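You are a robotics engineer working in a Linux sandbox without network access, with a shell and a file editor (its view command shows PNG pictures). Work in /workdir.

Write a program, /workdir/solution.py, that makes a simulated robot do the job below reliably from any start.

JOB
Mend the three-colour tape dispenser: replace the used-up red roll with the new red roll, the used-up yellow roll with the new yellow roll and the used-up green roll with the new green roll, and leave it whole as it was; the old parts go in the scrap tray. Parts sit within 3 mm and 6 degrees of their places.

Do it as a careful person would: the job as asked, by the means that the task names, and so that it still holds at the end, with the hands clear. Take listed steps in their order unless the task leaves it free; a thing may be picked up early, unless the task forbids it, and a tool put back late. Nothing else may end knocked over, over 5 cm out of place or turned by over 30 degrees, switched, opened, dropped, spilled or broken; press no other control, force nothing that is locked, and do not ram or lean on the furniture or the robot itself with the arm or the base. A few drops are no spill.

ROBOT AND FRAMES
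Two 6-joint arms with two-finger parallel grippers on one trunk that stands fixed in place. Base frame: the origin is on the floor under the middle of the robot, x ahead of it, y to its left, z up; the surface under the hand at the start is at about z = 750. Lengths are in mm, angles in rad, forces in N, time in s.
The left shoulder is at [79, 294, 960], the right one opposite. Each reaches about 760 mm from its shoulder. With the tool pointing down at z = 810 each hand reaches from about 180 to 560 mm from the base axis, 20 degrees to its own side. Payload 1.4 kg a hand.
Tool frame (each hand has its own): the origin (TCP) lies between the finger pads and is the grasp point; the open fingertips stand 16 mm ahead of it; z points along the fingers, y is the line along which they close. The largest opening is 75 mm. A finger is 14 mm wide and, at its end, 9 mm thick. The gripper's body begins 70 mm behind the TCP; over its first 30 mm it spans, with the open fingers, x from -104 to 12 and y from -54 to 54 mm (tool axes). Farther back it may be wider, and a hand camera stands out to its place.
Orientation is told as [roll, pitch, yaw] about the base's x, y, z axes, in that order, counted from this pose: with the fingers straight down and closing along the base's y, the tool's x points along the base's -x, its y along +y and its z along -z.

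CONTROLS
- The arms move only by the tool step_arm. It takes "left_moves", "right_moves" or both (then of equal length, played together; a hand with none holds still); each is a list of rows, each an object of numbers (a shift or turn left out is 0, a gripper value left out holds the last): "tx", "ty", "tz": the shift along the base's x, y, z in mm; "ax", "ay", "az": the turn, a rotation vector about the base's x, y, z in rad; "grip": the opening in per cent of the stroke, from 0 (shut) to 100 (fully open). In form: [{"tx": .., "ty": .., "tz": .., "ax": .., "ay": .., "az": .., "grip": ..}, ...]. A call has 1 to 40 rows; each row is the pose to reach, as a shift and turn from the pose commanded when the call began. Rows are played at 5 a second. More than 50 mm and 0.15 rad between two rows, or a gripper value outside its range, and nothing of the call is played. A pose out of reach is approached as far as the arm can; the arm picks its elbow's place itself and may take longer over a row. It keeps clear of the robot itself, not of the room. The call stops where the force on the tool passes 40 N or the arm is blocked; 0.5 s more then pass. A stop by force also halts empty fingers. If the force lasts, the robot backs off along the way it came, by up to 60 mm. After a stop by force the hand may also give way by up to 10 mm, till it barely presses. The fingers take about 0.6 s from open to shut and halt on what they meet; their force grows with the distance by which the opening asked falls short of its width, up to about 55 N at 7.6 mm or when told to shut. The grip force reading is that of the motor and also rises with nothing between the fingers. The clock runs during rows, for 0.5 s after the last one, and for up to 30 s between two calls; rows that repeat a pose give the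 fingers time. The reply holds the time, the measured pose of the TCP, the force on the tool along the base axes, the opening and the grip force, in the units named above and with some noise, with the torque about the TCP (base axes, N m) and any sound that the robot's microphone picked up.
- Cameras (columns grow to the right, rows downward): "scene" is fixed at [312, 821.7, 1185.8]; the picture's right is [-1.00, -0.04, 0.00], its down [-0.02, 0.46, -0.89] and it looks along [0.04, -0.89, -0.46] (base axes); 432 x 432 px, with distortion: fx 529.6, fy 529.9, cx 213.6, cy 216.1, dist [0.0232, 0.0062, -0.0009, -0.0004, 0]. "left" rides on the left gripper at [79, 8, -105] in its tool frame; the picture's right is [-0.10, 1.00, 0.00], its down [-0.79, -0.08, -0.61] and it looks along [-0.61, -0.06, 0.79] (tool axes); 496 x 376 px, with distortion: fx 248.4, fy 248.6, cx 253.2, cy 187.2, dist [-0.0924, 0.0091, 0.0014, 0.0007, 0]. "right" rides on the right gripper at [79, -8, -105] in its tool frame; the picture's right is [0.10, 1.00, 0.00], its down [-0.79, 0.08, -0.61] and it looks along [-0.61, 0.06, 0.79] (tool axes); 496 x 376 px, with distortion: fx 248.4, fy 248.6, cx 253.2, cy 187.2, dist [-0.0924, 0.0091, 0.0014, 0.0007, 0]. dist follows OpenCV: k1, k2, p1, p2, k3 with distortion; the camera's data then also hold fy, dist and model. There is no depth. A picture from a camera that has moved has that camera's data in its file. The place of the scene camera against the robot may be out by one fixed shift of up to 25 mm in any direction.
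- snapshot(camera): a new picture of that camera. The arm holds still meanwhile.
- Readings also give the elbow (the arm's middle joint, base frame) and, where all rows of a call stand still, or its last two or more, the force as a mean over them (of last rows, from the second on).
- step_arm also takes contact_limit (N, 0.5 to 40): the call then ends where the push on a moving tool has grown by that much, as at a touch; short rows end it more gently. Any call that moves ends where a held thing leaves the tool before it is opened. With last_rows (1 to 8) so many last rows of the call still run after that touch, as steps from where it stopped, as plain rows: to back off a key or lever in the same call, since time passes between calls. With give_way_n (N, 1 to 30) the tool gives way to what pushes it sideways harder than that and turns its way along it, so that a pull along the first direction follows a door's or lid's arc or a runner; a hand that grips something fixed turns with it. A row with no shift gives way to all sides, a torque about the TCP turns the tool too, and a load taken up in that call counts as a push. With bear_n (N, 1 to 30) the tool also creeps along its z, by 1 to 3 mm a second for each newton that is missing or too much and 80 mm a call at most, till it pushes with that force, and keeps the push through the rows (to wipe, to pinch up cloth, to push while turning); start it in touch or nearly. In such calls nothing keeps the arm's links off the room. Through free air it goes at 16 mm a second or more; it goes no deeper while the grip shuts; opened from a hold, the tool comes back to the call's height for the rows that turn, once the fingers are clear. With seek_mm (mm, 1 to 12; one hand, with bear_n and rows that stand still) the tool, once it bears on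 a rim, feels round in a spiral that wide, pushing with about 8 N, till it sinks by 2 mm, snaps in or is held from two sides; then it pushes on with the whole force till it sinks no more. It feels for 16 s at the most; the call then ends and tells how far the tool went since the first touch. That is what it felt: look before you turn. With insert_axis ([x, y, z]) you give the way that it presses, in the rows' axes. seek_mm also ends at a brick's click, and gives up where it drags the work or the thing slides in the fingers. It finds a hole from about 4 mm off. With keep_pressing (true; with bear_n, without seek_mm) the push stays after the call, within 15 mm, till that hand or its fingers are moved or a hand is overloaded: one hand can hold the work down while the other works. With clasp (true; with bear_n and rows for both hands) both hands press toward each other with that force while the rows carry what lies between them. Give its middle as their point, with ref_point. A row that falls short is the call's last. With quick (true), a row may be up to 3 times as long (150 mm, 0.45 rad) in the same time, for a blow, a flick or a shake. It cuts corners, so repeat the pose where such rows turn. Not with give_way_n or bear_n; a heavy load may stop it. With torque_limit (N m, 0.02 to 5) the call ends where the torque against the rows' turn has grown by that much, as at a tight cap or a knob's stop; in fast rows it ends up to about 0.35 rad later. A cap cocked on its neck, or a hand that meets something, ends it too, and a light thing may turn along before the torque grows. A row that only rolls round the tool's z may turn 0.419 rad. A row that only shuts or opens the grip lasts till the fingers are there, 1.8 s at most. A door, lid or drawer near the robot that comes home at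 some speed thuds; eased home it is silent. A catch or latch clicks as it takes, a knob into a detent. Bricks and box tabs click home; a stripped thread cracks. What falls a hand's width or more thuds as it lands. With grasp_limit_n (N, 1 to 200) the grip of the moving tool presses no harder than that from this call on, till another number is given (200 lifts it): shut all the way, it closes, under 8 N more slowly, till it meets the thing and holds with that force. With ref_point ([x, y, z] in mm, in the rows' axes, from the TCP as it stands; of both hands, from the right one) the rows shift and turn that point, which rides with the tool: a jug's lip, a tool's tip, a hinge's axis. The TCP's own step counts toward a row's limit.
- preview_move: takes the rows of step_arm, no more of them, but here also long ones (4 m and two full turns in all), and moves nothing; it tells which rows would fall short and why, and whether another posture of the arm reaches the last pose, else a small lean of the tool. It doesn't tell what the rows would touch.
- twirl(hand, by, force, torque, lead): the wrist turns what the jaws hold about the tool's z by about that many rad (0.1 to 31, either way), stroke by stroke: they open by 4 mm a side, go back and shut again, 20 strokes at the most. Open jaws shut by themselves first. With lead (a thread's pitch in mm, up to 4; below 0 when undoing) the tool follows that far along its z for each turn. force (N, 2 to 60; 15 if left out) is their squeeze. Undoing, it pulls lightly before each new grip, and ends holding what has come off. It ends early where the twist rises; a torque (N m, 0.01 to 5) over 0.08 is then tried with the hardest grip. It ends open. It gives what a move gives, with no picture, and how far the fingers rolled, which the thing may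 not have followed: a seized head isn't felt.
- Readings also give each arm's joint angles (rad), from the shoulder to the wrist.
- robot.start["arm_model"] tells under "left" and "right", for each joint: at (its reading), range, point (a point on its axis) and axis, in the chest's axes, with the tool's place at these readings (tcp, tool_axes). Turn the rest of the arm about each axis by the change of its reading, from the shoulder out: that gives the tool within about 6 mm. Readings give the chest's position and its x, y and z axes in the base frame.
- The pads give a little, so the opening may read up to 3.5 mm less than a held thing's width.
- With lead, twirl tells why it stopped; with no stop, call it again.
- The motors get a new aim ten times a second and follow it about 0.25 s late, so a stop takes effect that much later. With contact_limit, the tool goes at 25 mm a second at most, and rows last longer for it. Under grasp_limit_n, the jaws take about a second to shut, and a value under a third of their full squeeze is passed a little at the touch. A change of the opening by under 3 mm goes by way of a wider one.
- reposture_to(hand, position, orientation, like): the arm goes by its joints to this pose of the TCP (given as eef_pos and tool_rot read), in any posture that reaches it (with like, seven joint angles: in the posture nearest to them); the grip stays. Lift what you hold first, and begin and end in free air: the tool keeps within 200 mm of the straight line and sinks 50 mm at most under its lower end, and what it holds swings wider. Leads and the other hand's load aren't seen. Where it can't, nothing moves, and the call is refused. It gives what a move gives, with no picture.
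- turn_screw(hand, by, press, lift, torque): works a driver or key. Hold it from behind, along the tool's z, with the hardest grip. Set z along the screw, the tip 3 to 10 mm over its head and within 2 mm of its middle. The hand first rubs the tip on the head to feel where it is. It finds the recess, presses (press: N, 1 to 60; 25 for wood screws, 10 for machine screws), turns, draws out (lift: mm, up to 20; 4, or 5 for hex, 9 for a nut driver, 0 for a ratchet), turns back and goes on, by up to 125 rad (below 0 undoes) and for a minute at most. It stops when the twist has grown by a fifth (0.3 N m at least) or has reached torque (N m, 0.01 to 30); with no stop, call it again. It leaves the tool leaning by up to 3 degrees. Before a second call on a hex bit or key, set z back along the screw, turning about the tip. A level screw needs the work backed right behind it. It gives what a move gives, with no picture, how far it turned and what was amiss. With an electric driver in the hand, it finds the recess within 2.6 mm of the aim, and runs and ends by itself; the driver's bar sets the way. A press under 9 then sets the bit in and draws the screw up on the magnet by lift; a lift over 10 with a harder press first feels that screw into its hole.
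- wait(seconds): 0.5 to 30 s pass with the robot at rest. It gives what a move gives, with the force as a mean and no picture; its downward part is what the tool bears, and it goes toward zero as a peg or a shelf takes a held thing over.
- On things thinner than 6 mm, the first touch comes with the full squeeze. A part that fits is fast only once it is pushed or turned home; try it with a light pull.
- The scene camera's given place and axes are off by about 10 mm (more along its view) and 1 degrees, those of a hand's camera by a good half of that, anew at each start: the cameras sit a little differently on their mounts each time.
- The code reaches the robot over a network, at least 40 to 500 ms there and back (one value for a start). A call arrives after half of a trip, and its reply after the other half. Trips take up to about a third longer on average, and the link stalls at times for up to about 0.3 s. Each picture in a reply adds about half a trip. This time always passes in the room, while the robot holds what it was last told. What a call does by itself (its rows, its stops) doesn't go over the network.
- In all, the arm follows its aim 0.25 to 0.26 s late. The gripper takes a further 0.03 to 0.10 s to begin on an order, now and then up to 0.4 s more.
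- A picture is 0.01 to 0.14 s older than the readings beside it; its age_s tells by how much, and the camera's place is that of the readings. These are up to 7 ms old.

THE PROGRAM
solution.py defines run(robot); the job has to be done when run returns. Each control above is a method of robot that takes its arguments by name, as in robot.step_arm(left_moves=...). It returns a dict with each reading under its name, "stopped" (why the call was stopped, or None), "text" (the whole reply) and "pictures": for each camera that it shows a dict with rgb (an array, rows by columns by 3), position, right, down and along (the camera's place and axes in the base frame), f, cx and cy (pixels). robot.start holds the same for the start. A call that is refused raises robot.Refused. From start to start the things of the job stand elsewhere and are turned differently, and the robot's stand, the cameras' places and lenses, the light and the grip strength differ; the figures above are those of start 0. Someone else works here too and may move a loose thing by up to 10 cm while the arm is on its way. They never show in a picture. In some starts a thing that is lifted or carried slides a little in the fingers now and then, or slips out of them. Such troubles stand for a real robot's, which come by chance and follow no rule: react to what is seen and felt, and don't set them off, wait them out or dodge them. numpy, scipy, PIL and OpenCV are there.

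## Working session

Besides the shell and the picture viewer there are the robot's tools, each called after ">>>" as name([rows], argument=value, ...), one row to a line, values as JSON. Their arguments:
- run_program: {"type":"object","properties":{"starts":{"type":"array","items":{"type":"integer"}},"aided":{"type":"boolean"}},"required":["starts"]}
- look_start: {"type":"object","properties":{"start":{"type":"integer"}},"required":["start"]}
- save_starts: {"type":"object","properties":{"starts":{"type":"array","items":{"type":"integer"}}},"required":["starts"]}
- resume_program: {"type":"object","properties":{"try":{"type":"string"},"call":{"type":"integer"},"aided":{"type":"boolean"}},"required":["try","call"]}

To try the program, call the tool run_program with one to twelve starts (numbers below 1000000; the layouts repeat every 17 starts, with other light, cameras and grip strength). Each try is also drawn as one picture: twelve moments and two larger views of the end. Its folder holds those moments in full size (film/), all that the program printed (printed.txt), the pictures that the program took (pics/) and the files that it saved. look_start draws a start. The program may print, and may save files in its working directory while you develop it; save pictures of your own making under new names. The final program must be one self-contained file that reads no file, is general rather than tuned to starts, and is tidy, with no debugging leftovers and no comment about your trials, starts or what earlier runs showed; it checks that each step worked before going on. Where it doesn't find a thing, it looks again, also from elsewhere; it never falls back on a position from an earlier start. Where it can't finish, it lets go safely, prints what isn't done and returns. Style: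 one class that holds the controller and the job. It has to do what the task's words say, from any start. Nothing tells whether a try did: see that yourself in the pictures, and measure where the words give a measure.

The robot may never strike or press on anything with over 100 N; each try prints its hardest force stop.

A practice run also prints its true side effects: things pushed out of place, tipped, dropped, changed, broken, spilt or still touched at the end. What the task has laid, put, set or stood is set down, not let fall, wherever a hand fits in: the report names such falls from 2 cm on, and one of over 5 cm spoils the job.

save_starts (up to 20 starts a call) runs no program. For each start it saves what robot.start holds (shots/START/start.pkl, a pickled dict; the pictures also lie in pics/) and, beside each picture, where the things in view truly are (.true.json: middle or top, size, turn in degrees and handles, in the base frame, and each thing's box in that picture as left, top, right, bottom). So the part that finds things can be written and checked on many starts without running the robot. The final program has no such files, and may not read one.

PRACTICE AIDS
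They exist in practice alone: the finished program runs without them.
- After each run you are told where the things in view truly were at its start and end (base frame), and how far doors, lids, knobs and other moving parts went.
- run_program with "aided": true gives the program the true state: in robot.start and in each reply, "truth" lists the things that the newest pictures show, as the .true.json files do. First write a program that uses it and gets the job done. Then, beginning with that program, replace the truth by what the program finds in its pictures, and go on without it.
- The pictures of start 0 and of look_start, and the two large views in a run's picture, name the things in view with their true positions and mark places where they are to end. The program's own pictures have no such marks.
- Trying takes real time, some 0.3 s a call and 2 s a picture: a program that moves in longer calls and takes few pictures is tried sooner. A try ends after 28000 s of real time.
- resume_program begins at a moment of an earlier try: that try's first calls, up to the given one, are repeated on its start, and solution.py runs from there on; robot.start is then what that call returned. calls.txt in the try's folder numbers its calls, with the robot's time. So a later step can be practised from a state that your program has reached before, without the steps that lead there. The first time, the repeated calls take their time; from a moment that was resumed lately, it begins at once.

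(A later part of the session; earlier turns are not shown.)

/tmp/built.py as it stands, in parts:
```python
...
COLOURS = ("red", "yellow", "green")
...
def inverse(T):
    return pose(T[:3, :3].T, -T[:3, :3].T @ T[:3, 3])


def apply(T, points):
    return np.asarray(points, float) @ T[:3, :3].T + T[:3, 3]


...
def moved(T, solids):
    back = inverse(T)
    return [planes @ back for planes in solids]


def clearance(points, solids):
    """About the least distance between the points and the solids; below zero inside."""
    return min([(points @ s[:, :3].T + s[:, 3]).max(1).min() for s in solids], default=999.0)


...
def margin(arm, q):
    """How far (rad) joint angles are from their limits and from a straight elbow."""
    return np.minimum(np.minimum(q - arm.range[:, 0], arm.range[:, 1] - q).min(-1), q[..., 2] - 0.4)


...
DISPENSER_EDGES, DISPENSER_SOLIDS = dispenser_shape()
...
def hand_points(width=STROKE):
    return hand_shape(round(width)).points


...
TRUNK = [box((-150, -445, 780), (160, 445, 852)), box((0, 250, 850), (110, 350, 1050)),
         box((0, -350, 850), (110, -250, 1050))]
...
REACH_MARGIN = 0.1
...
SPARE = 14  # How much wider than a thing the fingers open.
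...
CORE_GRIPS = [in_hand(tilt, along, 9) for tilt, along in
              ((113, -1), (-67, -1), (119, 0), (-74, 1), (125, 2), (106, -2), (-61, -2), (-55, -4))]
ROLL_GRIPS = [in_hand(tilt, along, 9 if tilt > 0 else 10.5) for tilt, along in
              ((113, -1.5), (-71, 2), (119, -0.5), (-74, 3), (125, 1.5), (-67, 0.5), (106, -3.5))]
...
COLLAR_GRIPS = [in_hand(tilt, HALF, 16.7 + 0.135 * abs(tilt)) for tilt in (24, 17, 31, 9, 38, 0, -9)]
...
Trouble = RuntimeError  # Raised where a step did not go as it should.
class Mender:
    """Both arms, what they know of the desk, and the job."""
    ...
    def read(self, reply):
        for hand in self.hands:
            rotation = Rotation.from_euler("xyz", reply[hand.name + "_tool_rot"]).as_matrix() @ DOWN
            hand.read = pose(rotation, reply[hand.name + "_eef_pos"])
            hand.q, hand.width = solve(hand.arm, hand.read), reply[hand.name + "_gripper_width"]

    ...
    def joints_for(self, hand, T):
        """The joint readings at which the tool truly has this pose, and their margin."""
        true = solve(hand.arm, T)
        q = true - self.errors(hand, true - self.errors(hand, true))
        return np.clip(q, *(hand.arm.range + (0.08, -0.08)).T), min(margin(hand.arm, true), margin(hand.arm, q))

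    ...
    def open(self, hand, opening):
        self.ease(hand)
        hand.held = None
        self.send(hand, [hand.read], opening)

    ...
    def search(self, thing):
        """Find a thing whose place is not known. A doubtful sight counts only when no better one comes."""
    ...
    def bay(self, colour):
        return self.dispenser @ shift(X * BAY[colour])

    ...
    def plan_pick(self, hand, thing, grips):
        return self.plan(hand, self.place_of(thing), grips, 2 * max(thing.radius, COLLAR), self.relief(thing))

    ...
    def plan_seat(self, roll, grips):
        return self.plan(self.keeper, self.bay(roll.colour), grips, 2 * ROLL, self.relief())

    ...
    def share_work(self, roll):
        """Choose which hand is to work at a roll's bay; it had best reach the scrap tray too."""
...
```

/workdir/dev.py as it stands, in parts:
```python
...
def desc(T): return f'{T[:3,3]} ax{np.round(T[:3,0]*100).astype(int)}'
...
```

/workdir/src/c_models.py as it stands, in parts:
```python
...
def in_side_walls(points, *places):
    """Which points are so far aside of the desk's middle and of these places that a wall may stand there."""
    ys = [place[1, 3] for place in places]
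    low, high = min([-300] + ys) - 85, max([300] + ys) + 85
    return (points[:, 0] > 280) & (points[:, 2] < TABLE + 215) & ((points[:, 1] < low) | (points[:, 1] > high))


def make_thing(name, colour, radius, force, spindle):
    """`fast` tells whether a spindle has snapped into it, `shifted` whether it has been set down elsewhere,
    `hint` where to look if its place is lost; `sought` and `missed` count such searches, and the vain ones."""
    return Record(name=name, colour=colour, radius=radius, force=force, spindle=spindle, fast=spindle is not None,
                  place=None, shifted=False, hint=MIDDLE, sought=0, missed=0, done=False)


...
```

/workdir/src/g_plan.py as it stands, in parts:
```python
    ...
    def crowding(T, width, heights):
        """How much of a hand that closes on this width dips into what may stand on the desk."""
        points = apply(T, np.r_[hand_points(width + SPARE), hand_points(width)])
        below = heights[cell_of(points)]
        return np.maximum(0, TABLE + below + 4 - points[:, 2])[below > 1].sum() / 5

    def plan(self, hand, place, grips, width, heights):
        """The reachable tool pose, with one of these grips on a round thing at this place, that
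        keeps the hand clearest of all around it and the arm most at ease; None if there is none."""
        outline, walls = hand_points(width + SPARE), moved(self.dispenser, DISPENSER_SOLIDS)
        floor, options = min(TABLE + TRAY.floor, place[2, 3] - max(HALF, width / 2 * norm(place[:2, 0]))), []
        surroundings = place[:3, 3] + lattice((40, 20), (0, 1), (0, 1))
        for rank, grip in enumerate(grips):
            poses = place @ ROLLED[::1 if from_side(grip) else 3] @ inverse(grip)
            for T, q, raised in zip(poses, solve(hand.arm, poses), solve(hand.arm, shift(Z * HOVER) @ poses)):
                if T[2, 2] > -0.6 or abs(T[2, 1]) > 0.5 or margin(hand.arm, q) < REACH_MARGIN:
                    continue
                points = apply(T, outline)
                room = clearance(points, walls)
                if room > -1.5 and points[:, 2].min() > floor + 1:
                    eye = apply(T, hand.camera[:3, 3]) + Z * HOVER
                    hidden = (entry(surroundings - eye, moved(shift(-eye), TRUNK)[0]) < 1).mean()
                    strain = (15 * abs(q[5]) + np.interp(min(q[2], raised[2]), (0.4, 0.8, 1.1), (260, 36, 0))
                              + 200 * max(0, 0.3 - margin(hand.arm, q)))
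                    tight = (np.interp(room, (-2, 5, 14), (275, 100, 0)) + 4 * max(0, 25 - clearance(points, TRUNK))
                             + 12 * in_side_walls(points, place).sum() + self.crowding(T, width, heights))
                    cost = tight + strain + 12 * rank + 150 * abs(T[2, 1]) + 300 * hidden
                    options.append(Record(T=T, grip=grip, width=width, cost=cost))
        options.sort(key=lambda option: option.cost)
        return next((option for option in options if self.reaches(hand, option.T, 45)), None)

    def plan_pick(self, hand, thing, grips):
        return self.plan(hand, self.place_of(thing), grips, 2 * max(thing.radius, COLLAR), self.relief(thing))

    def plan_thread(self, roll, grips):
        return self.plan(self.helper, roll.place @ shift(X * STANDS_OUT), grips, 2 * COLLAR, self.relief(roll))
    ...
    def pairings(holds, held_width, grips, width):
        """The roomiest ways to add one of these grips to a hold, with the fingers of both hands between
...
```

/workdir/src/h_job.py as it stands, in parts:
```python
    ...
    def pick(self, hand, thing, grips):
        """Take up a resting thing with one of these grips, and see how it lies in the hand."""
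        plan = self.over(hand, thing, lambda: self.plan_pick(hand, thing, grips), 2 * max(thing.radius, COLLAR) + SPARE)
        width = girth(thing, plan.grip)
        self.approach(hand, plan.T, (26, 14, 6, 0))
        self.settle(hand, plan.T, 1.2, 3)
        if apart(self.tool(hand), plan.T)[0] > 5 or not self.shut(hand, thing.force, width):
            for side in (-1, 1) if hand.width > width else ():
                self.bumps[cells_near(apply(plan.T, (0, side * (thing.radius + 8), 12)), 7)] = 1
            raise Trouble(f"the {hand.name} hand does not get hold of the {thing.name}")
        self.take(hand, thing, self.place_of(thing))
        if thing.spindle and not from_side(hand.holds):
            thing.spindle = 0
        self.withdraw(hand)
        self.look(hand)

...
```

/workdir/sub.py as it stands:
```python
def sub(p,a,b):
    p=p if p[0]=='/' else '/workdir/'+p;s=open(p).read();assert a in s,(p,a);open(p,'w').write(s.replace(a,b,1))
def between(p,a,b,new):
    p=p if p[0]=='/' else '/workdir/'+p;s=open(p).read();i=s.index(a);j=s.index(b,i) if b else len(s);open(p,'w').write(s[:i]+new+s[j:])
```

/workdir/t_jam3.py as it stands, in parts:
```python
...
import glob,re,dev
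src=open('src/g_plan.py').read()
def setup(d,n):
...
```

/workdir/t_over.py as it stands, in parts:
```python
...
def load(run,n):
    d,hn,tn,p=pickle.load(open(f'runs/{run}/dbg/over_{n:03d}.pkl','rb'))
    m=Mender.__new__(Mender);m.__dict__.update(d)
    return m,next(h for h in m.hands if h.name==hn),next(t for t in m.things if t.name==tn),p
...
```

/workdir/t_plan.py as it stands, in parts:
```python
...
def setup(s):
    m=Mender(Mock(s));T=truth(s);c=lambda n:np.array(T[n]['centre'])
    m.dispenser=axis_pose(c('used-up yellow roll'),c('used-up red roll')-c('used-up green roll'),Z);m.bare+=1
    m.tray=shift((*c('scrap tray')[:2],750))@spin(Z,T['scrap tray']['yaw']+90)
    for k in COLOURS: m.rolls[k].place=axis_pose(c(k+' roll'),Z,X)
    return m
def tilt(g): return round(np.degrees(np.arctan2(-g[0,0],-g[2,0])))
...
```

View /workdir/v/m.jpg

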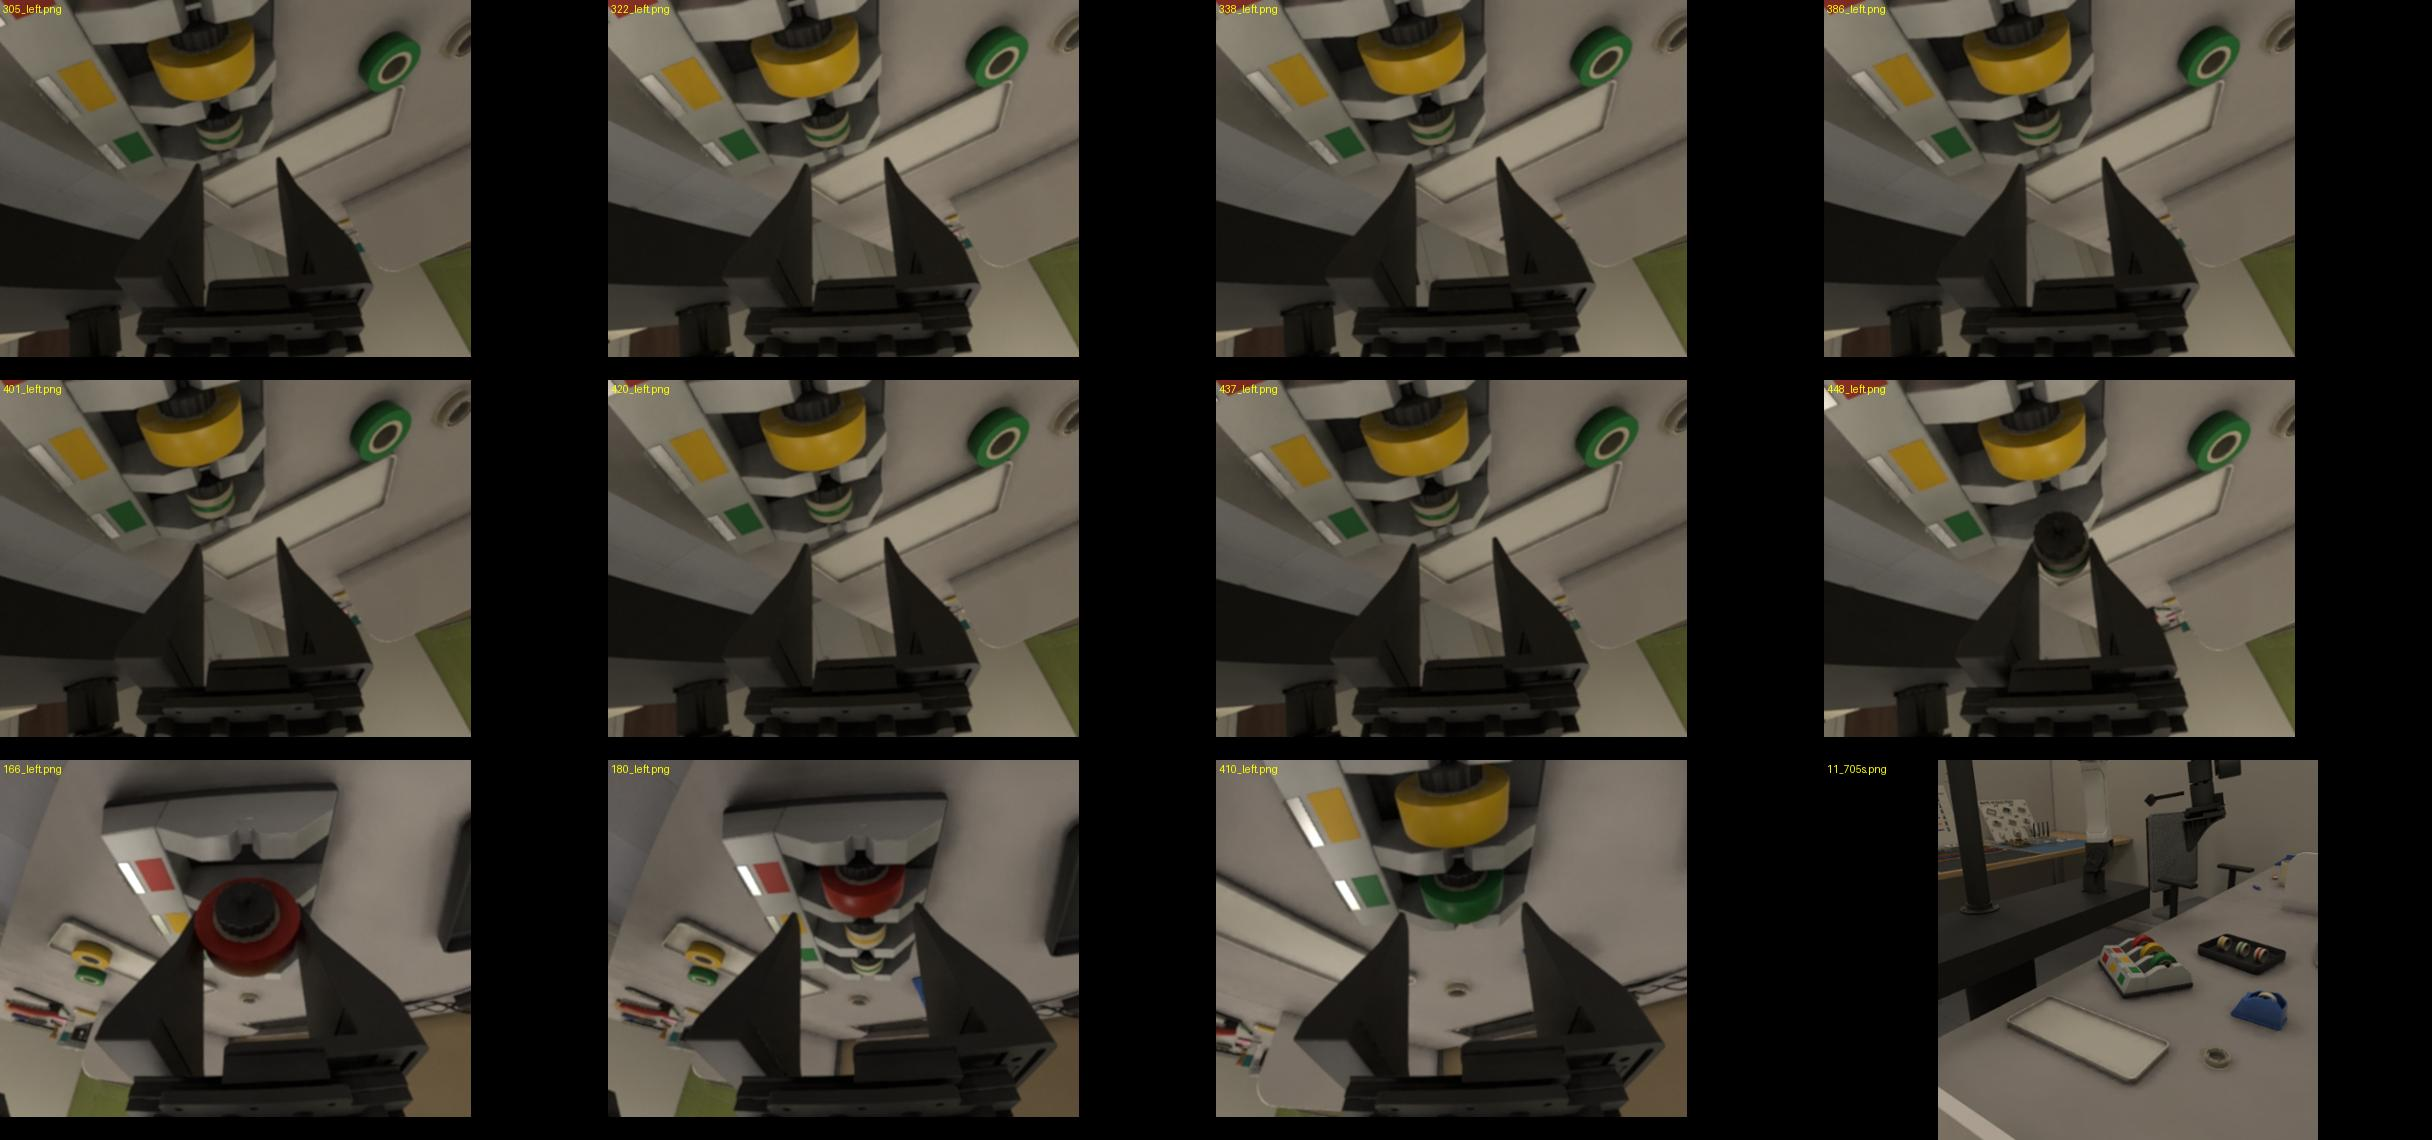

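```bash
cd /workdir && ls drops.py 2>/dev/null; printf "import sys; sys.path.insert(0,'/workdir')\nfrom dev import run\n" > solution.py; python3 -c "import dev; print('ok')"; awk 'NR>=274 && NR<=300' runs/045_start270/calls.txt
```

```text
ok
274 567.6 s step_arm
275 568.7 s step_arm
276 574.4 s step_arm
277 575.8 s step_arm
278 577.1 s step_arm
279 578.7 s step_arm
280 579.8 s step_arm
281 581.8 s step_arm
282 582.9 s step_arm
283 588.7 s step_arm
284 588.9 s snapshot
285 590.9 s step_arm
286 592.4 s step_arm
287 593.5 s step_arm
288 594.7 s step_arm
289 596.0 s step_arm
290 597.4 s step_arm
291 598.5 s step_arm
292 599.8 s step_arm
293 601.1 s step_arm
294 602.2 s step_arm
295 603.3 s step_arm
296 605.2 s step_arm
297 606.3 s step_arm
298 611.9 s step_arm
299 612.1 s snapshot
300 614.1 s step_arm
```

>>> run_program(starts=[270], aided=true)

```text
start 270: the program ran to its end; ended at 752 s after 396 calls; force stops 0; side effects: none; picture: runs/046_start270/film.png
truly, at the start (base frame, mm): three-colour tape dispenser middle [338.0, -117.0, 778.0], turned -108.0 degrees; ribbed spindle middle [377.0, -73.0, 795.0], turned -113.0 degrees; ribbed spindle middle [360.0, -124.0, 795.0], turned -113.0 degrees; ribbed spindle middle [343.0, -176.0, 795.0], turned -113.0 degrees; red roll middle [450.0, -461.0, 759.0], turned -106.0 degrees; yellow roll middle [380.0, -316.0, 763.0], turned -169.0 degrees; green roll middle [504.0, -245.0, 759.0], turned 160.0 degrees; used-up red roll middle [377.0, -73.0, 795.0], turned 72.0 degrees; used-up yellow roll middle [360.0, -124.0, 795.0], turned 72.0 degrees; used-up green roll middle [343.0, -176.0, 795.0], turned 72.0 degrees; scrap top [413.0, 132.0, 754.0], turned -58.0 degrees; supply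 tray middle [395.0, -340.0, 756.0], turned -90.0 degrees; scrap tray middle [413.0, 132.0, 762.0], turned -58.0 degrees; clear tape roll middle [601.0, -272.0, 756.0], turned -90.0 degrees; empty tape core middle [622.0, -117.0, 787.0], turned 100.0 degrees; tape spindle middle [622.0, -113.0, 787.0], turned 90.0 degrees
truly, at the end (base frame, mm): three-colour tape dispenser middle [338.0, -117.0, 778.0], turned -108.0 degrees; ribbed spindle middle [378.0, -73.0, 795.0], turned 162.0 degrees; ribbed spindle middle [360.0, -124.0, 795.0], turned 162.0 degrees; ribbed spindle middle [344.0, -175.0, 795.0], turned 162.0 degrees; red roll middle [378.0, -73.0, 795.0], turned 162.0 degrees; yellow roll middle [360.0, -124.0, 795.0], turned 162.0 degrees; green roll middle [344.0, -175.0, 795.0], turned -18.0 degrees; used-up red roll middle [440.0, 149.0, 771.0], turned -103.0 degrees; used-up yellow roll middle [372.0, 102.0, 771.0], turned 122.0 degrees; used-up green roll middle [399.0, 151.0, 771.0], turned 78.0 degrees; scrap top [413.0, 132.0, 754.0], turned -58.0 degrees; supply tray middle [395.0, -340.0, 756.0], turned -90.0 degrees; scrap tray middle [413.0, 132.0, 762.0], turned -58.0 degrees; tape end middle [577.0, -271.0, 756.0], slid to 0.0 (shut 0.0, open 90.0); clear tape roll middle [601.0, -272.0, 756.0], turned -90.0 degrees
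truly, parts that move: front right aerial turns from 0 (shut) to -75 (open) degrees: -16.2 at the start, -16.2 to -16.2 on the way, -16.2 at the end; tape end slides from 0 (shut) to 90 (open) mm: 0 at the start, 0 to 0 on the way, 0 at the end; right aerial turns from 0 (shut) to -75 (open) degrees: -5.1 at the start, -5.1 to -5.1 on the way, -5.1 at the end
the right arm stopped: stopped in row 5 (right hand): the held thing left the tool; the commanded pose is now the measured one
The dispenser is mended.
```

```bash
cd /workdir && cp old/solution_044.py solution.py && wc -l solution.py && grep -n -A14 "== pick.* used-up green" runs/046_start270/log.txt | cut -c1-190 | head -40; echo; grep -B8 -A3 "left the tool" runs/046_start270/log.txt | cut -c1-190 | head -30
```

```text
2001 solution.py
247:[280 t508] == pick left used-up green roll
248-[282 t519]   settle left 0 calls err [-5.6  1.5 -0. ] 0.6deg True
249-[283 t519]   learn left v283 0.91/210 miss [0.3 0.1 0.9] [0.1 0.4 0.1] 
250-[283 t519]   over left used-up green roll cost 225 crowd 0 walls 0 at [ 354.1 -174.1  795.8] y [ 92. -29.  25.]
251-[287 t524]   approach left to 0 err [0.4 0.4 5.7] q3 1.19
252-[290 t528]   settle left 3 calls err [-0.1  0.1  4.9] 0.1deg False
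253-[291 t530]   shut left for 34.0 w 33.4 True other moved 
254-[294 t533]   learn left v294 0.87/190 miss [ 0.1 -0.   1.2] [0.1 0.2 0.2] 
255-[294 t533]   held used-up green roll 0.86/85 [ 1.  -0.3 14.6] ax[ 90  -1 -43] was [ 2.5  0.  12.7] ax[ 92   0 -40] w 33.3 sp 0
256-[294 t533]   meeting ('[330.  30. 905.] ax[-25 -43  87]', 'room 4.6 body 7.4 grip', '[ 2.8  0.  28.1] ax[-29   0 -96]', 'q', array([0.4, 0.5, 1.7, 1. , 1. , 1.4]), array([0.9, 0.1, 2. , 
257-[294 t533] == meet left
258-[296 t546]   settle left 0 calls err [ 0.7 -1.6 11.2] 1.1deg True
259-[297 t546]   learn left v297 0.90/453 miss [ 0.1 -0.3 -0.6] [-0.1 -0.2  0.2] 
260-[297 t546]   held used-up green roll 0.82/81 [ 1.6 -0.2 14. ] ax[ 90  -1 -43] was [ 1.  -0.3 14.6] ax[ 90   0 -43] w 33.3 sp 0
261-[298 t551]   settle right 0 calls err [ 1.6 -3.4 -0.7] 0.6deg True

[83 t169]   approach right to 1 err [ 0.1  0.6 -0.1] q3 1.71
[85 t171] == seat red
[85 t171] == pick right new red roll
[87 t174]   measure v87 0.82/132 [ 461.1 -459.9  758.2] ax[ -2  -2 100] off [-0.   0.4 -0.1] 1.5deg
[87 t174]   over right new red roll cost 40 crowd 21 walls 2 at [ 461.1 -459.9  758.2] y [45. 89.  3.]
[91 t180]   approach right to 0 err [-0.2  0.6  0.3] q3 1.67
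[91 t180]   settle right 0 calls err [-0.2  0.6  0.3] 0.3deg True
[92 t182]   shut right for 54.0 w 52.4 True other moved 
[93 t184] !! step_arm stopped in row 5 (right hand): the held thing left the tool; the commanded pose is now the measured one ['stopped in row 5 (right hand): the held thing left the tool; t
[93 t184] RECOVER the right arm stopped: stopped in row 5 (right hand): the held thing left the tool; the commanded pose is now the measured one
[93 t184]   truth [('ribbed spindle', [443.0, -458.0, 774.0], 174), ('red roll', [444.0, -458.0, 759.0], 0), ('yellow roll', [380.0, -316.0, 763.0], 0), ('green roll', [504.0, -245.0, 759.0]
[98 t191]   holds [(None, 59.1), (None, 16.5)]
[98 t191] == seat red
```

```bash
cd /workdir && cat > t_270.py <<'E'
import pickle,numpy as np,sys
from dev import *
C=pickle.load(open('runs/046_start270/calls.pkl','rb'))
for n in range(283,295):
    k,kw,r=C[n-1]
    if k!='step_arm': print(n,k);continue
    row=kw['left_moves'][-1]
    print(n,len(kw['left_moves']),np.array([row[a] for a in('tx','ty','tz')]),'pos',r['left_eef_pos'],'F',r['left_force'],'M',r['left_moment'],'w',r['left_gripper_width'],[l[:120] for l in r['text'].split('\n') if 'reach' in l or 'short' in l or 'clear' in l])
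d,hn,tn,p=pickle.load(open('runs/046_start270/dbg/over_283.pkl','rb'))
m=Mender.__new__(Mender);m.__dict__.update(d);h=m.left
pts=apply(p.T,hand_points(p.width+SPARE));walls=moved(m.dispenser,DISPENSER_SOLIDS)
print('room',clearance(pts,walls),'trunk',clearance(pts,TRUNK),'grip',desc(p.grip),'T',p.T[:3,3],p.T[:3,:3].round(2).tolist())
cl=np.array([clearance(x[None],walls) for x in pts])
for i in np.argsort(cl)[:6]: print(cl[i].round(1),'tool',hand_points(p.width+SPARE)[i],'bay',apply(inverse(m.bay('green')),pts[i]))
q,mg=m.joints_for(h,p.T);print('q',q.round(2).tolist(),mg,h.arm.range.round(2).tolist())
for hh in m.hands:
  for g in CORE_GRIPS:
    pl=m.plan_pick(hh,m.cores['green'],[g]);print(hh.name,desc(g),pl and (round(pl.cost),round(pl.room,1),round(pl.T[2,1],2)))
E
python3 t_270.py
```

```text
283 snapshot
284 3 [  3.5  -1.5 -21.1] pos [343.3, -178.3, 835.4] F [0.1, 2.5, 0.6] M [0.03, -0.03, 0.02] w 48.4 []
285 3 [ -0.1   0.2 -14. ] pos [344.3, -180.2, 824.8] F [0.5, 0.0, -0.5] M [0.01, -0.02, 0.0] w 48.4 []
286 3 [ -1.1   2.1 -11.4] pos [343.7, -177.4, 813.2] F [-3.1, 4.6, 0.7] M [-0.03, 0.02, 0.05] w 48.4 []
287 2 [-0.5 -0.7 -5.9] pos [343.5, -177.8, 813.0] F [-0.9, 2.7, 1.5] M [-0.01, 0.07, -0.01] w 48.4 []
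288 2 [-0.3 -0.3 -5.7] pos [342.6, -178.1, 812.7] F [-2.9, 4.9, 4.5] M [-0.08, 0.11, -0.08] w 48.4 []
289 2 [ 0.6 -0.  -5.4] pos [342.3, -178.4, 812.3] F [-3.4, 6.1, 6.0] M [-0.12, 0.17, -0.12] w 48.6 []
290 2 [ 0.9  0.3 -5. ] pos [343.0, -178.1, 812.2] F [-1.6, 3.5, 8.7] M [-0.07, 0.23, -0.16] w 48.6 []
291 1 [0. 0. 0.] pos [340.1, -176.9, 811.0] F [-1.7, 3.1, 10.0] M [-0.09, 0.16, -0.21] w 33.4 []
292 2 [-1.8 -0.1 19.9] pos [340.1, -176.7, 812.3] F [-0.8, 0.6, 2.5] M [0.05, 0.03, 0.0] w 33.3 []
293 6 [-0.   0.1 50.2] pos [339.7, -174.8, 848.6] F [-0.6, 1.1, -0.6] M [-0.03, -0.02, 0.01] w 33.3 []
294 snapshot
room 2.5193553049652877 trunk 92.25417386578567 grip [0.9 0.  8.6] ax[ 92   0 -39] T [ 352.9 -171.1  803.8] [[0.37, 0.92, 0.11], [0.85, -0.29, -0.44], [-0.38, 0.25, -0.89]]
2.5 tool [-20.2 -24.    3.6] bay [-17.5  26.5   6.2]
2.5 tool [-20.2 -28.4   3.6] bay [-17.5  30.7   5.1]
3.1 tool [-26.3 -24.   -1.4] bay [-21.2  28.3  13. ]
4.0 tool [-26.3 -29.1  -1.4] bay [-21.2  33.3  11.7]
5.5 tool [-15.3  27.8   7.7] bay [-14.5 -25.   14.1]
5.5 tool [-15.3  24.    7.7] bay [-14.5 -21.3  13.1]
q [1.05, 0.94, 1.19, 0.55, 1.43, -0.85] 0.783951190009088 [[-2.58, 3.02], [-1.54, 2.06], [0.03, 3.05], [-1.54, 1.54], [0.03, 3.11], [-2.06, 2.06]]
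left [-0.9  0.   9.4] ax[-92   0  39] None
left [0.9 0.  8.6] ax[ 92   0 -39] (214, np.float64(2.5), np.float64(0.25))
left [0. 0. 9.] ax[-87   0  48] None
left [-1.   0.   9.3] ax[ 96   0 -28] (286, np.float64(0.6), np.float64(0.25))
left [1.6 0.  7.9] ax[-82   0  57] None
left [-1.9  0.   9.6] ax[-96   0  28] None
left [1.7 0.  8. ] ax[ 87   0 -48] (191, np.float64(3.0), np.float64(0.17))
left [3.3 0.  6.7] ax[ 82   0 -57] (156, np.float64(4.3), np.float64(-0.01))
right [-0.9  0.   9.4] ax[-92   0  39] (126, np.float64(4.5), np.float64(0.01))
right [0.9 0.  8.6] ax[ 92   0 -39] None
right [0. 0. 9.] ax[-87   0  48] (116, np.float64(5.0), np.float64(0.01))
right [-1.   0.   9.3] ax[ 96   0 -28] None
right [1.6 0.  7.9] ax[-82   0  57] (149, np.float64(3.6), np.float64(0.01))
right [-1.9  0.   9.6] ax[-96   0  28] (137, np.float64(4.1), np.float64(0.01))
right [1.7 0.  8. ] ax[ 87   0 -48] None
right [3.3 0.  6.7] ax[ 82   0 -57] None
```

```bash
cd /workdir && python3 - <<'E'
import glob,re
rows=[]
for f in sorted(glob.glob('runs/0[34]*_start*/log.txt')):
    if int(f[5:8])<33: continue
    L=open(f).read().split('\n')
    for i,l in enumerate(L):
        m=re.search(r'over (\w+) used-up (\w+) roll cost (\d+).*at \[(.*?)\] y \[(.*?)\]',l)
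        if not m or abs(float(m.group(4).split()[2])-795)>4: continue
        s=next((x for x in L[i+1:i+4] if 'settle' in x),None)
        if not s: continue
        e=[float(x) for x in re.search(r'err \[(.*?)\]',s).group(1).split()]
        rows.append((e[2],e,int(m.group(3)),m.group(1),m.group(2),m.group(5),f.split('/')[1],int(f.split('start')[1].split('/')[0])%17))
print(len(rows))
for r in sorted(rows,reverse=True)[:14]: print(r[1:])
print()
for r in sorted(rows,key=lambda r:-r[2])[:16]: print(r[1:])
E
```

```text
57
([-0.1, 0.1, 4.9], 225, 'left', 'green', ' 92. -29.  25.', '046_start270', 15)
([-0.0, 0.7, 2.9], 225, 'left', 'green', ' 92. -29.  25.', '040_start236', 15)
([-1.6, -0.3, 1.2], 204, 'left', 'yellow', ' 95. -30.   8.', '046_start270', 15)
([0.5, 0.4, 1.0], 142, 'right', 'green', '-98.  16.  -9.', '040_start231', 10)
([0.7, -0.9, 0.9], 90, 'left', 'green', '98. 18. -1.', '039_start222', 1)
([0.2, -0.1, 0.9], 176, 'left', 'yellow', '59. 81. -0.', '042_start240', 2)
([0.0, -0.1, 0.9], 192, 'left', 'yellow', ' 97. -23.  -1.', '040_start237', 16)
([-0.1, -0.5, 0.8], 191, 'left', 'green', '99. 17. -1.', '040_start222', 1)
([-0.4, 0.8, 0.8], 188, 'left', 'green', '100.  -4.  -1.', '042_start241', 3)
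([0.3, -0.4, 0.6], 137, 'left', 'red', '-80.  60.   0.', '040_start234', 13)
([0.7, 0.6, 0.4], 80, 'left', 'yellow', '96. 28. -1.', '039_start227', 6)
([-0.1, 0.4, 0.3], 180, 'left', 'green', '96. 28. -1.', '042_start244', 6)
([-0.6, -0.6, 0.3], 190, 'left', 'yellow', '100.  -4.  -1.', '042_start241', 3)
([0.7, -1.2, 0.2], 138, 'left', 'yellow', '-79.  61.   0.', '042_start251', 13)

([-0.0, 0.7, 2.9], 225, 'left', 'green', ' 92. -29.  25.', '040_start236', 15)
([-0.1, 0.1, 4.9], 225, 'left', 'green', ' 92. -29.  25.', '046_start270', 15)
([-1.6, -0.3, 1.2], 204, 'left', 'yellow', ' 95. -30.   8.', '046_start270', 15)
([-0.7, -0.5, 0.2], 201, 'left', 'yellow', ' 95. -30.   8.', '040_start236', 15)
([-0.8, 0.0, -0.5], 195, 'left', 'green', ' 77. -64.  -1.', '040_start233', 12)
([0.8, -0.6, -0.6], 194, 'left', 'red', ' 97. -24.  -0.', '040_start237', 16)
([0.4, 0.2, -0.6], 194, 'left', 'red', '100.  -4.  -0.', '042_start241', 3)
([0.0, -0.1, 0.9], 192, 'left', 'yellow', ' 97. -23.  -1.', '040_start237', 16)
([-0.1, -0.5, 0.8], 191, 'left', 'green', '99. 17. -1.', '040_start222', 1)
([-0.3, -0.4, -0.9], 190, 'left', 'red', ' 95. -30.  -1.', '040_start236', 15)
([-0.1, -0.5, 0.2], 190, 'left', 'green', ' 97. -23.  -0.', '040_start237', 16)
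([-0.6, -0.6, 0.3], 190, 'left', 'yellow', '100.  -4.  -1.', '042_start241', 3)
([-0.5, 0.7, -0.4], 190, 'left', 'red', ' 95. -30.  -1.', '046_start270', 15)
([-0.4, 0.8, 0.8], 188, 'left', 'green', '100.  -4.  -1.', '042_start241', 3)
([-0.7, 1.2, 0.1], 186, 'left', 'red', '99. 14. -0.', '040_start229', 8)
([-0.0, -0.1, -0.7], 185, 'left', 'yellow', '99. 15. -0.', '040_start229', 8)
```

```bash
cd /workdir && cat t_plan.py | head -40; cat > t_lean.py <<'E'
from t_plan import *
for s in range(17):
    m=setup(s);o=f'{s:2}'
    for k in COLOURS:
        roll,core=m.rolls[k],m.cores[k];m.share_work(roll)
        p=m.plan_pick(m.keeper,core,CORE_GRIPS);q=m.plan_pick(m.helper,core,CORE_GRIPS)
        rank=lambda p,G:[i for i,g in enumerate(G) if g is p.grip][0]
        m.bays[k]=None;st=m.plan_seat(roll,ROLL_GRIPS)
        o+=f' | {m.keeper.name[0]} g{rank(p,CORE_GRIPS)} {p.cost:3.0f}/{p.room:.1f}/{p.T[2,1]:+.2f} other {q.cost if q else 999:3.0f} seat g{rank(st,ROLL_GRIPS)} {st.cost:3.0f}/{st.room:.1f}/{st.T[2,1]:+.2f}'
        m.bays[k]=roll;roll.place=None
    print(o)
E
time python3 t_lean.py
```

```text
from mock import *
import json,sys
def truth(s):
    T={}
    for f in glob.glob(f'/workdir/shots/{s}/pics/*.true.json'):
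        for t in json.load(open(f))['things']: T[t['name']]=t
    return T
def setup(s):
    m=Mender(Mock(s));T=truth(s);c=lambda n:np.array(T[n]['centre'])
    m.dispenser=axis_pose(c('used-up yellow roll'),c('used-up red roll')-c('used-up green roll'),Z);m.bare+=1
    m.tray=shift((*c('scrap tray')[:2],750))@spin(Z,T['scrap tray']['yaw']+90)
    for k in COLOURS: m.rolls[k].place=axis_pose(c(k+' roll'),Z,X)
    return m
def tilt(g): return round(np.degrees(np.arctan2(-g[0,0],-g[2,0])))
def d(p,h): return f'{tilt(p.grip):4}/{np.degrees(np.arcsin(p.T[2,1])):3.0f} r{min(p.room,9):.0f} e{solve(h.arm,p.T)[2]:.1f}' if p else '      ------    '
if __name__=='__main__':
  for s in range(17):
    m=setup(s);t=time.time();o=f'{s:2}'
    for k in COLOURS:
        p=m.plan_pick(m.left,m.cores[k],CORE_GRIPS);m.bays[k]=None;o+=' |'+d(p,m.left)+d(m.plan_seat(m.rolls[k],ROLL_GRIPS),m.left)[:11]
        q=m.plan_thread(m.rolls[k],COLLAR_GRIPS);r=m.plan_pick(m.right,m.rolls[k],TOP_GRIPS);o+=d(q,m.right)[:4]+d(q,m.right)[-5:]+d(r,m.right)[:4]
        m.left.held,m.left.holds=m.cores[k],p.grip;sp=m.scrap_spot(m.left);m.cores[k].place=m.tray@sp;o+=f' t{sp[0,3]:3.0f},{sp[1,3]:3.0f}'
    print(o,f'{time.time()-t:.0f}s')
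 0 | l g0 130/4.5/+0.00 other 128 seat g0 112/5.5/+0.00 | l g0 132/4.5/+0.00 other 115 seat g0 115/5.5/+0.00 | l g0 134/4.5/+0.00 other 115 seat g0 117/5.5/+0.00
 1 | l g1 182/2.5/+0.00 other 127 seat g1 113/5.7/+0.00 | l g1 181/2.5/+0.00 other 129 seat g1 112/5.7/+0.00 | l g1 197/2.5/+0.00 other 132 seat g1 147/5.7/+0.00
 2 | l g1 176/2.5/+0.00 other 183 seat g1 106/5.7/+0.00 | l g1 176/2.5/+0.00 other 189 seat g1 106/5.7/+0.00 | l g1 175/2.5/+0.00 other 203 seat g1 106/5.7/+0.00
 3 | l g1 191/2.5/+0.00 other 120 seat g1 121/5.7/+0.00 | l g1 189/2.5/+0.00 other 121 seat g1 119/5.7/+0.00 | l g1 187/2.5/+0.00 other 122 seat g1 117/5.7/+0.00
 4 | l g1 188/2.5/+0.00 other 175 seat g1 119/5.7/+0.00 | l g1 187/2.5/+0.00 other 140 seat g1 117/5.7/+0.00 | l g1 191/2.5/+0.00 other 129 seat g1 134/5.7/+0.00
 5 | l g0 127/4.5/+0.00 other 201 seat g0 110/5.5/+0.00 | l g0 129/4.5/+0.00 other 130 seat g0 112/5.5/+0.00 | l g0 131/4.5/+0.00 other 117 seat g0 114/5.5/+0.00
 6 | l g1 181/2.5/+0.00 other 128 seat g1 111/5.7/+0.00 | l g1 180/2.5/+0.00 other 130 seat g1 110/5.7/+0.00 | l g1 179/2.5/+0.00 other 132 seat g1 110/5.7/+0.00
 7 | l g0 131/4.5/+0.00 other 228 seat g0 114/5.5/+0.00 | l g0 133/4.5/+0.00 other 126 seat g0 116/5.5/+0.00 | l g0 135/4.5/+0.00 other 113 seat g0 118/5.5/+0.00
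 8 | l g1 186/2.5/+0.00 other 125 seat g1 116/5.7/+0.00 | l g1 185/2.5/+0.00 other 127 seat g1 115/5.7/+0.00 | l g1 183/2.5/+0.00 other 129 seat g1 114/5.7/+0.00
 9 | l g1 191/2.5/+0.00 other 257 seat g1 121/5.7/+0.00 | l g1 189/2.5/+0.00 other 198 seat g1 120/5.7/+0.00 | l g1 188/2.5/+0.00 other 160 seat g1 120/5.7/+0.00
10 | r g0 126/4.5/+0.00 other 209 seat g0 109/5.5/+0.00 | r g0 128/4.5/+0.00 other 241 seat g0 111/5.5/+0.00 | r g0 131/4.5/+0.00 other 312 seat g0 114/5.5/+0.00
11 | l g1 191/2.5/+0.00 other 277 seat g1 121/5.7/+0.00 | l g1 189/2.5/+0.00 other 230 seat g1 120/5.7/+0.00 | l g1 201/2.5/+0.09 other 184 seat g1 144/5.2/+0.09
12 | l g0 136/4.5/+0.00 other 113 seat g0 119/5.5/+0.00 | l g0 141/4.5/+0.00 other 113 seat g0 124/5.5/+0.00 | l g1 195/2.5/+0.00 other 151 seat g1 125/5.7/+0.00
13 | l g0 136/4.5/+0.00 other 115 seat g0 119/5.5/+0.00 | l g0 143/4.5/+0.00 other 115 seat g0 126/5.5/+0.00 | l g0 179/4.5/-0.09 other 116 seat g1 125/5.7/+0.00
14 | l g1 180/2.5/+0.00 other 160 seat g1 110/5.7/+0.00 | l g1 189/2.5/+0.00 other 165 seat g1 138/5.7/+0.00 | r g0 177/4.0/-0.17 other 218 seat g0 152/5.0/-0.17
15 | l g1 190/2.5/+0.00 other 122 seat g1 120/5.7/+0.00 | l g1 201/2.5/+0.09 other 123 seat g1 145/5.2/+0.09 | l g1 226/2.5/+0.26 other 125 seat g1 171/4.9/+0.26
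16 | l g1 193/2.5/+0.00 other 118 seat g1 123/5.7/+0.00 | l g1 191/2.5/+0.00 other 119 seat g1 121/5.7/+0.00 | l g1 189/2.5/+0.00 other 120 seat g1 119/5.7/+0.00
real	1m4.027s
user	1m2.531s
sys	0m0.798s
```

```bash
cd /workdir && python3 - <<'E'
from sub import sub
sub('src/g_plan.py','''                    tight = (np.interp(room, (-2, 5, 14), (275, 100, 0)) + 4 * max(0, 25 - clearance(points, TRUNK))
                             + 12 * in_side_walls(points, place).sum() + self.crowding(T, width, heights))
                    cost = tight + strain + 12 * rank + 150 * abs(T[2, 1]) + 300 * hidden
''','''                    tight = (np.interp(room - 10 * lean, (-2, 5, 14), (275, 100, 0)) + self.crowding(T, width, heights)
                             + 4 * max(0, 25 - clearance(points, TRUNK)) + 12 * in_side_walls(points, place).sum())
                    cost = tight + strain + 12 * rank + 150 * lean + 300 * hidden
''')
sub('src/g_plan.py','''                if T[2, 2] > -0.6 or abs(T[2, 1]) > 0.5 or margin(hand.arm, q) < REACH_MARGIN:
''','''                lean = abs(T[2, 1])
                if T[2, 2] > -0.6 or lean > 0.5 or margin(hand.arm, q) < REACH_MARGIN:
''')
sub('src/g_plan.py','''    def plan_pick(self, hand, thing, grips):
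''','''    def plan_pick(self, hand, thing, grips):
        """A plan to take up a resting thing; grips that have failed on it twice rank last."""
        grips = sorted(grips, key=lambda grip: sum(np.array_equal(grip, failed) for failed in thing.failed) // 2)
''')
sub('src/c_models.py','''    `hint` where to look if its place is lost; `sought` and `missed` count such searches, and the vain ones."""
''','''    `hint` where to look if its place is lost; `sought` and `missed` count such searches, and the vain ones.
    `failed` lists the grips that did not get hold of it."""
''')
sub('src/c_models.py','sought=0, missed=0, done=False)','sought=0, missed=0, failed=[], done=False)')
sub('src/h_job.py','''            raise Trouble(f"the {hand.name} hand does not get hold of the {thing.name}")
''','''            thing.failed.append(plan.grip)
            raise Trouble(f"the {hand.name} hand does not get hold of the {thing.name}")
''')
E
cat src/[a-z]_*.py | awk 'length>120'; head -5 mock.py; python3 t_lean.py
python3 - <<'E'
from t_plan import *
for i,g in enumerate(CORE_GRIPS): print(i,tilt(g),[round(r,1) for r,_ in Mender.pairings(g,33.4,COLLAR_GRIPS,30)])
E
```

```text
# kinematic stand-in: no physics, pictures are those of the start
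import dev,pickle,sys,os
from dev import *
class Mock:
    class Refused(Exception): pass
 0 | l g0 130/4.5/+0.00 other 128 seat g0 112/5.5/+0.00 | l g0 132/4.5/+0.00 other 115 seat g0 115/5.5/+0.00 | l g0 134/4.5/+0.00 other 115 seat g0 117/5.5/+0.00
 1 | l g1 182/2.5/+0.00 other 127 seat g1 113/5.7/+0.00 | l g1 181/2.5/+0.00 other 129 seat g1 112/5.7/+0.00 | l g1 197/2.5/+0.00 other 132 seat g1 147/5.7/+0.00
 2 | l g1 176/2.5/+0.00 other 226 seat g1 106/5.7/+0.00 | l g1 176/2.5/+0.00 other 232 seat g1 106/5.7/+0.00 | l g1 175/2.5/+0.00 other 246 seat g1 106/5.7/+0.00
 3 | l g1 191/2.5/+0.00 other 120 seat g1 121/5.7/+0.00 | l g1 189/2.5/+0.00 other 121 seat g1 119/5.7/+0.00 | l g1 187/2.5/+0.00 other 122 seat g1 117/5.7/+0.00
 4 | l g1 188/2.5/+0.00 other 196 seat g1 119/5.7/+0.00 | l g1 187/2.5/+0.00 other 147 seat g1 117/5.7/+0.00 | l g1 191/2.5/+0.00 other 129 seat g1 134/5.7/+0.00
 5 | l g0 127/4.5/+0.00 other 201 seat g0 110/5.5/+0.00 | l g0 129/4.5/+0.00 other 130 seat g0 112/5.5/+0.00 | l g0 131/4.5/+0.00 other 117 seat g0 114/5.5/+0.00
 6 | l g1 181/2.5/+0.00 other 128 seat g1 111/5.7/+0.00 | l g1 180/2.5/+0.00 other 130 seat g1 110/5.7/+0.00 | l g1 179/2.5/+0.00 other 132 seat g1 110/5.7/+0.00
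 7 | l g0 131/4.5/+0.00 other 228 seat g0 114/5.5/+0.00 | l g0 133/4.5/+0.00 other 126 seat g0 116/5.5/+0.00 | l g0 135/4.5/+0.00 other 113 seat g0 118/5.5/+0.00
 8 | l g1 186/2.5/+0.00 other 125 seat g1 116/5.7/+0.00 | l g1 185/2.5/+0.00 other 127 seat g1 115/5.7/+0.00 | l g1 183/2.5/+0.00 other 129 seat g1 114/5.7/+0.00
 9 | l g1 191/2.5/+0.00 other 306 seat g1 121/5.7/+0.00 | l g1 189/2.5/+0.00 other 241 seat g1 120/5.7/+0.00 | l g1 188/2.5/+0.00 other 168 seat g1 120/5.7/+0.00
10 | r g0 126/4.5/+0.00 other 214 seat g0 109/5.5/+0.00 | r g0 128/4.5/+0.00 other 242 seat g0 111/5.5/+0.00 | r g0 131/4.5/+0.00 other 380 seat g0 114/5.5/+0.00
11 | l g1 191/2.5/+0.00 other 351 seat g1 121/5.7/+0.00 | l g1 189/2.5/+0.00 other 291 seat g1 120/5.7/+0.00 | l g1 206/2.5/+0.00 other 228 seat g1 149/5.7/+0.00
12 | l g0 136/4.5/+0.00 other 113 seat g0 119/5.5/+0.00 | l g0 141/4.5/+0.00 other 113 seat g0 124/5.5/+0.00 | l g1 195/2.5/+0.00 other 155 seat g1 125/5.7/+0.00
13 | l g0 136/4.5/+0.00 other 115 seat g0 119/5.5/+0.00 | l g0 143/4.5/+0.00 other 115 seat g0 126/5.5/+0.00 | l g0 187/4.5/+0.00 other 116 seat g1 125/5.7/+0.00
14 | l g1 180/2.5/+0.00 other 182 seat g1 110/5.7/+0.00 | l g1 189/2.5/+0.00 other 187 seat g1 138/5.7/+0.00 | r g0 200/4.5/-0.09 other 218 seat g1 180/5.2/+0.09
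15 | l g1 190/2.5/+0.00 other 122 seat g1 120/5.7/+0.00 | l g1 208/2.5/+0.00 other 123 seat g1 151/5.7/+0.00 | r g0 125/4.5/+0.00 other 231 seat g0 108/5.5/+0.00
16 | l g1 193/2.5/+0.00 other 118 seat g1 123/5.7/+0.00 | l g1 191/2.5/+0.00 other 119 seat g1 121/5.7/+0.00 | l g1 189/2.5/+0.00 other 120 seat g1 119/5.7/+0.00
0 113 [np.float64(5.0), np.float64(5.0)]
1 -67 [np.float64(4.2), np.float64(4.2), np.float64(-8.8), np.float64(-8.8)]
2 119 [np.float64(5.5), np.float64(5.5), np.float64(-10.1), np.float64(-10.1)]
3 -74 [6.0, 6.0, np.float64(-3.7), np.float64(-3.7)]
4 125 [np.float64(5.7), np.float64(5.7), np.float64(-7.5), np.float64(-7.5)]
5 106 [np.float64(-0.9), np.float64(-0.9)]
6 -61 []
7 -55 []
```

```bash
cd /workdir && cat src/[a-z]_*.py > solution.py && python3 -c "import solution; print(len(open('solution.py').readlines()), 'lines')"
```

```text
2006 lines
```

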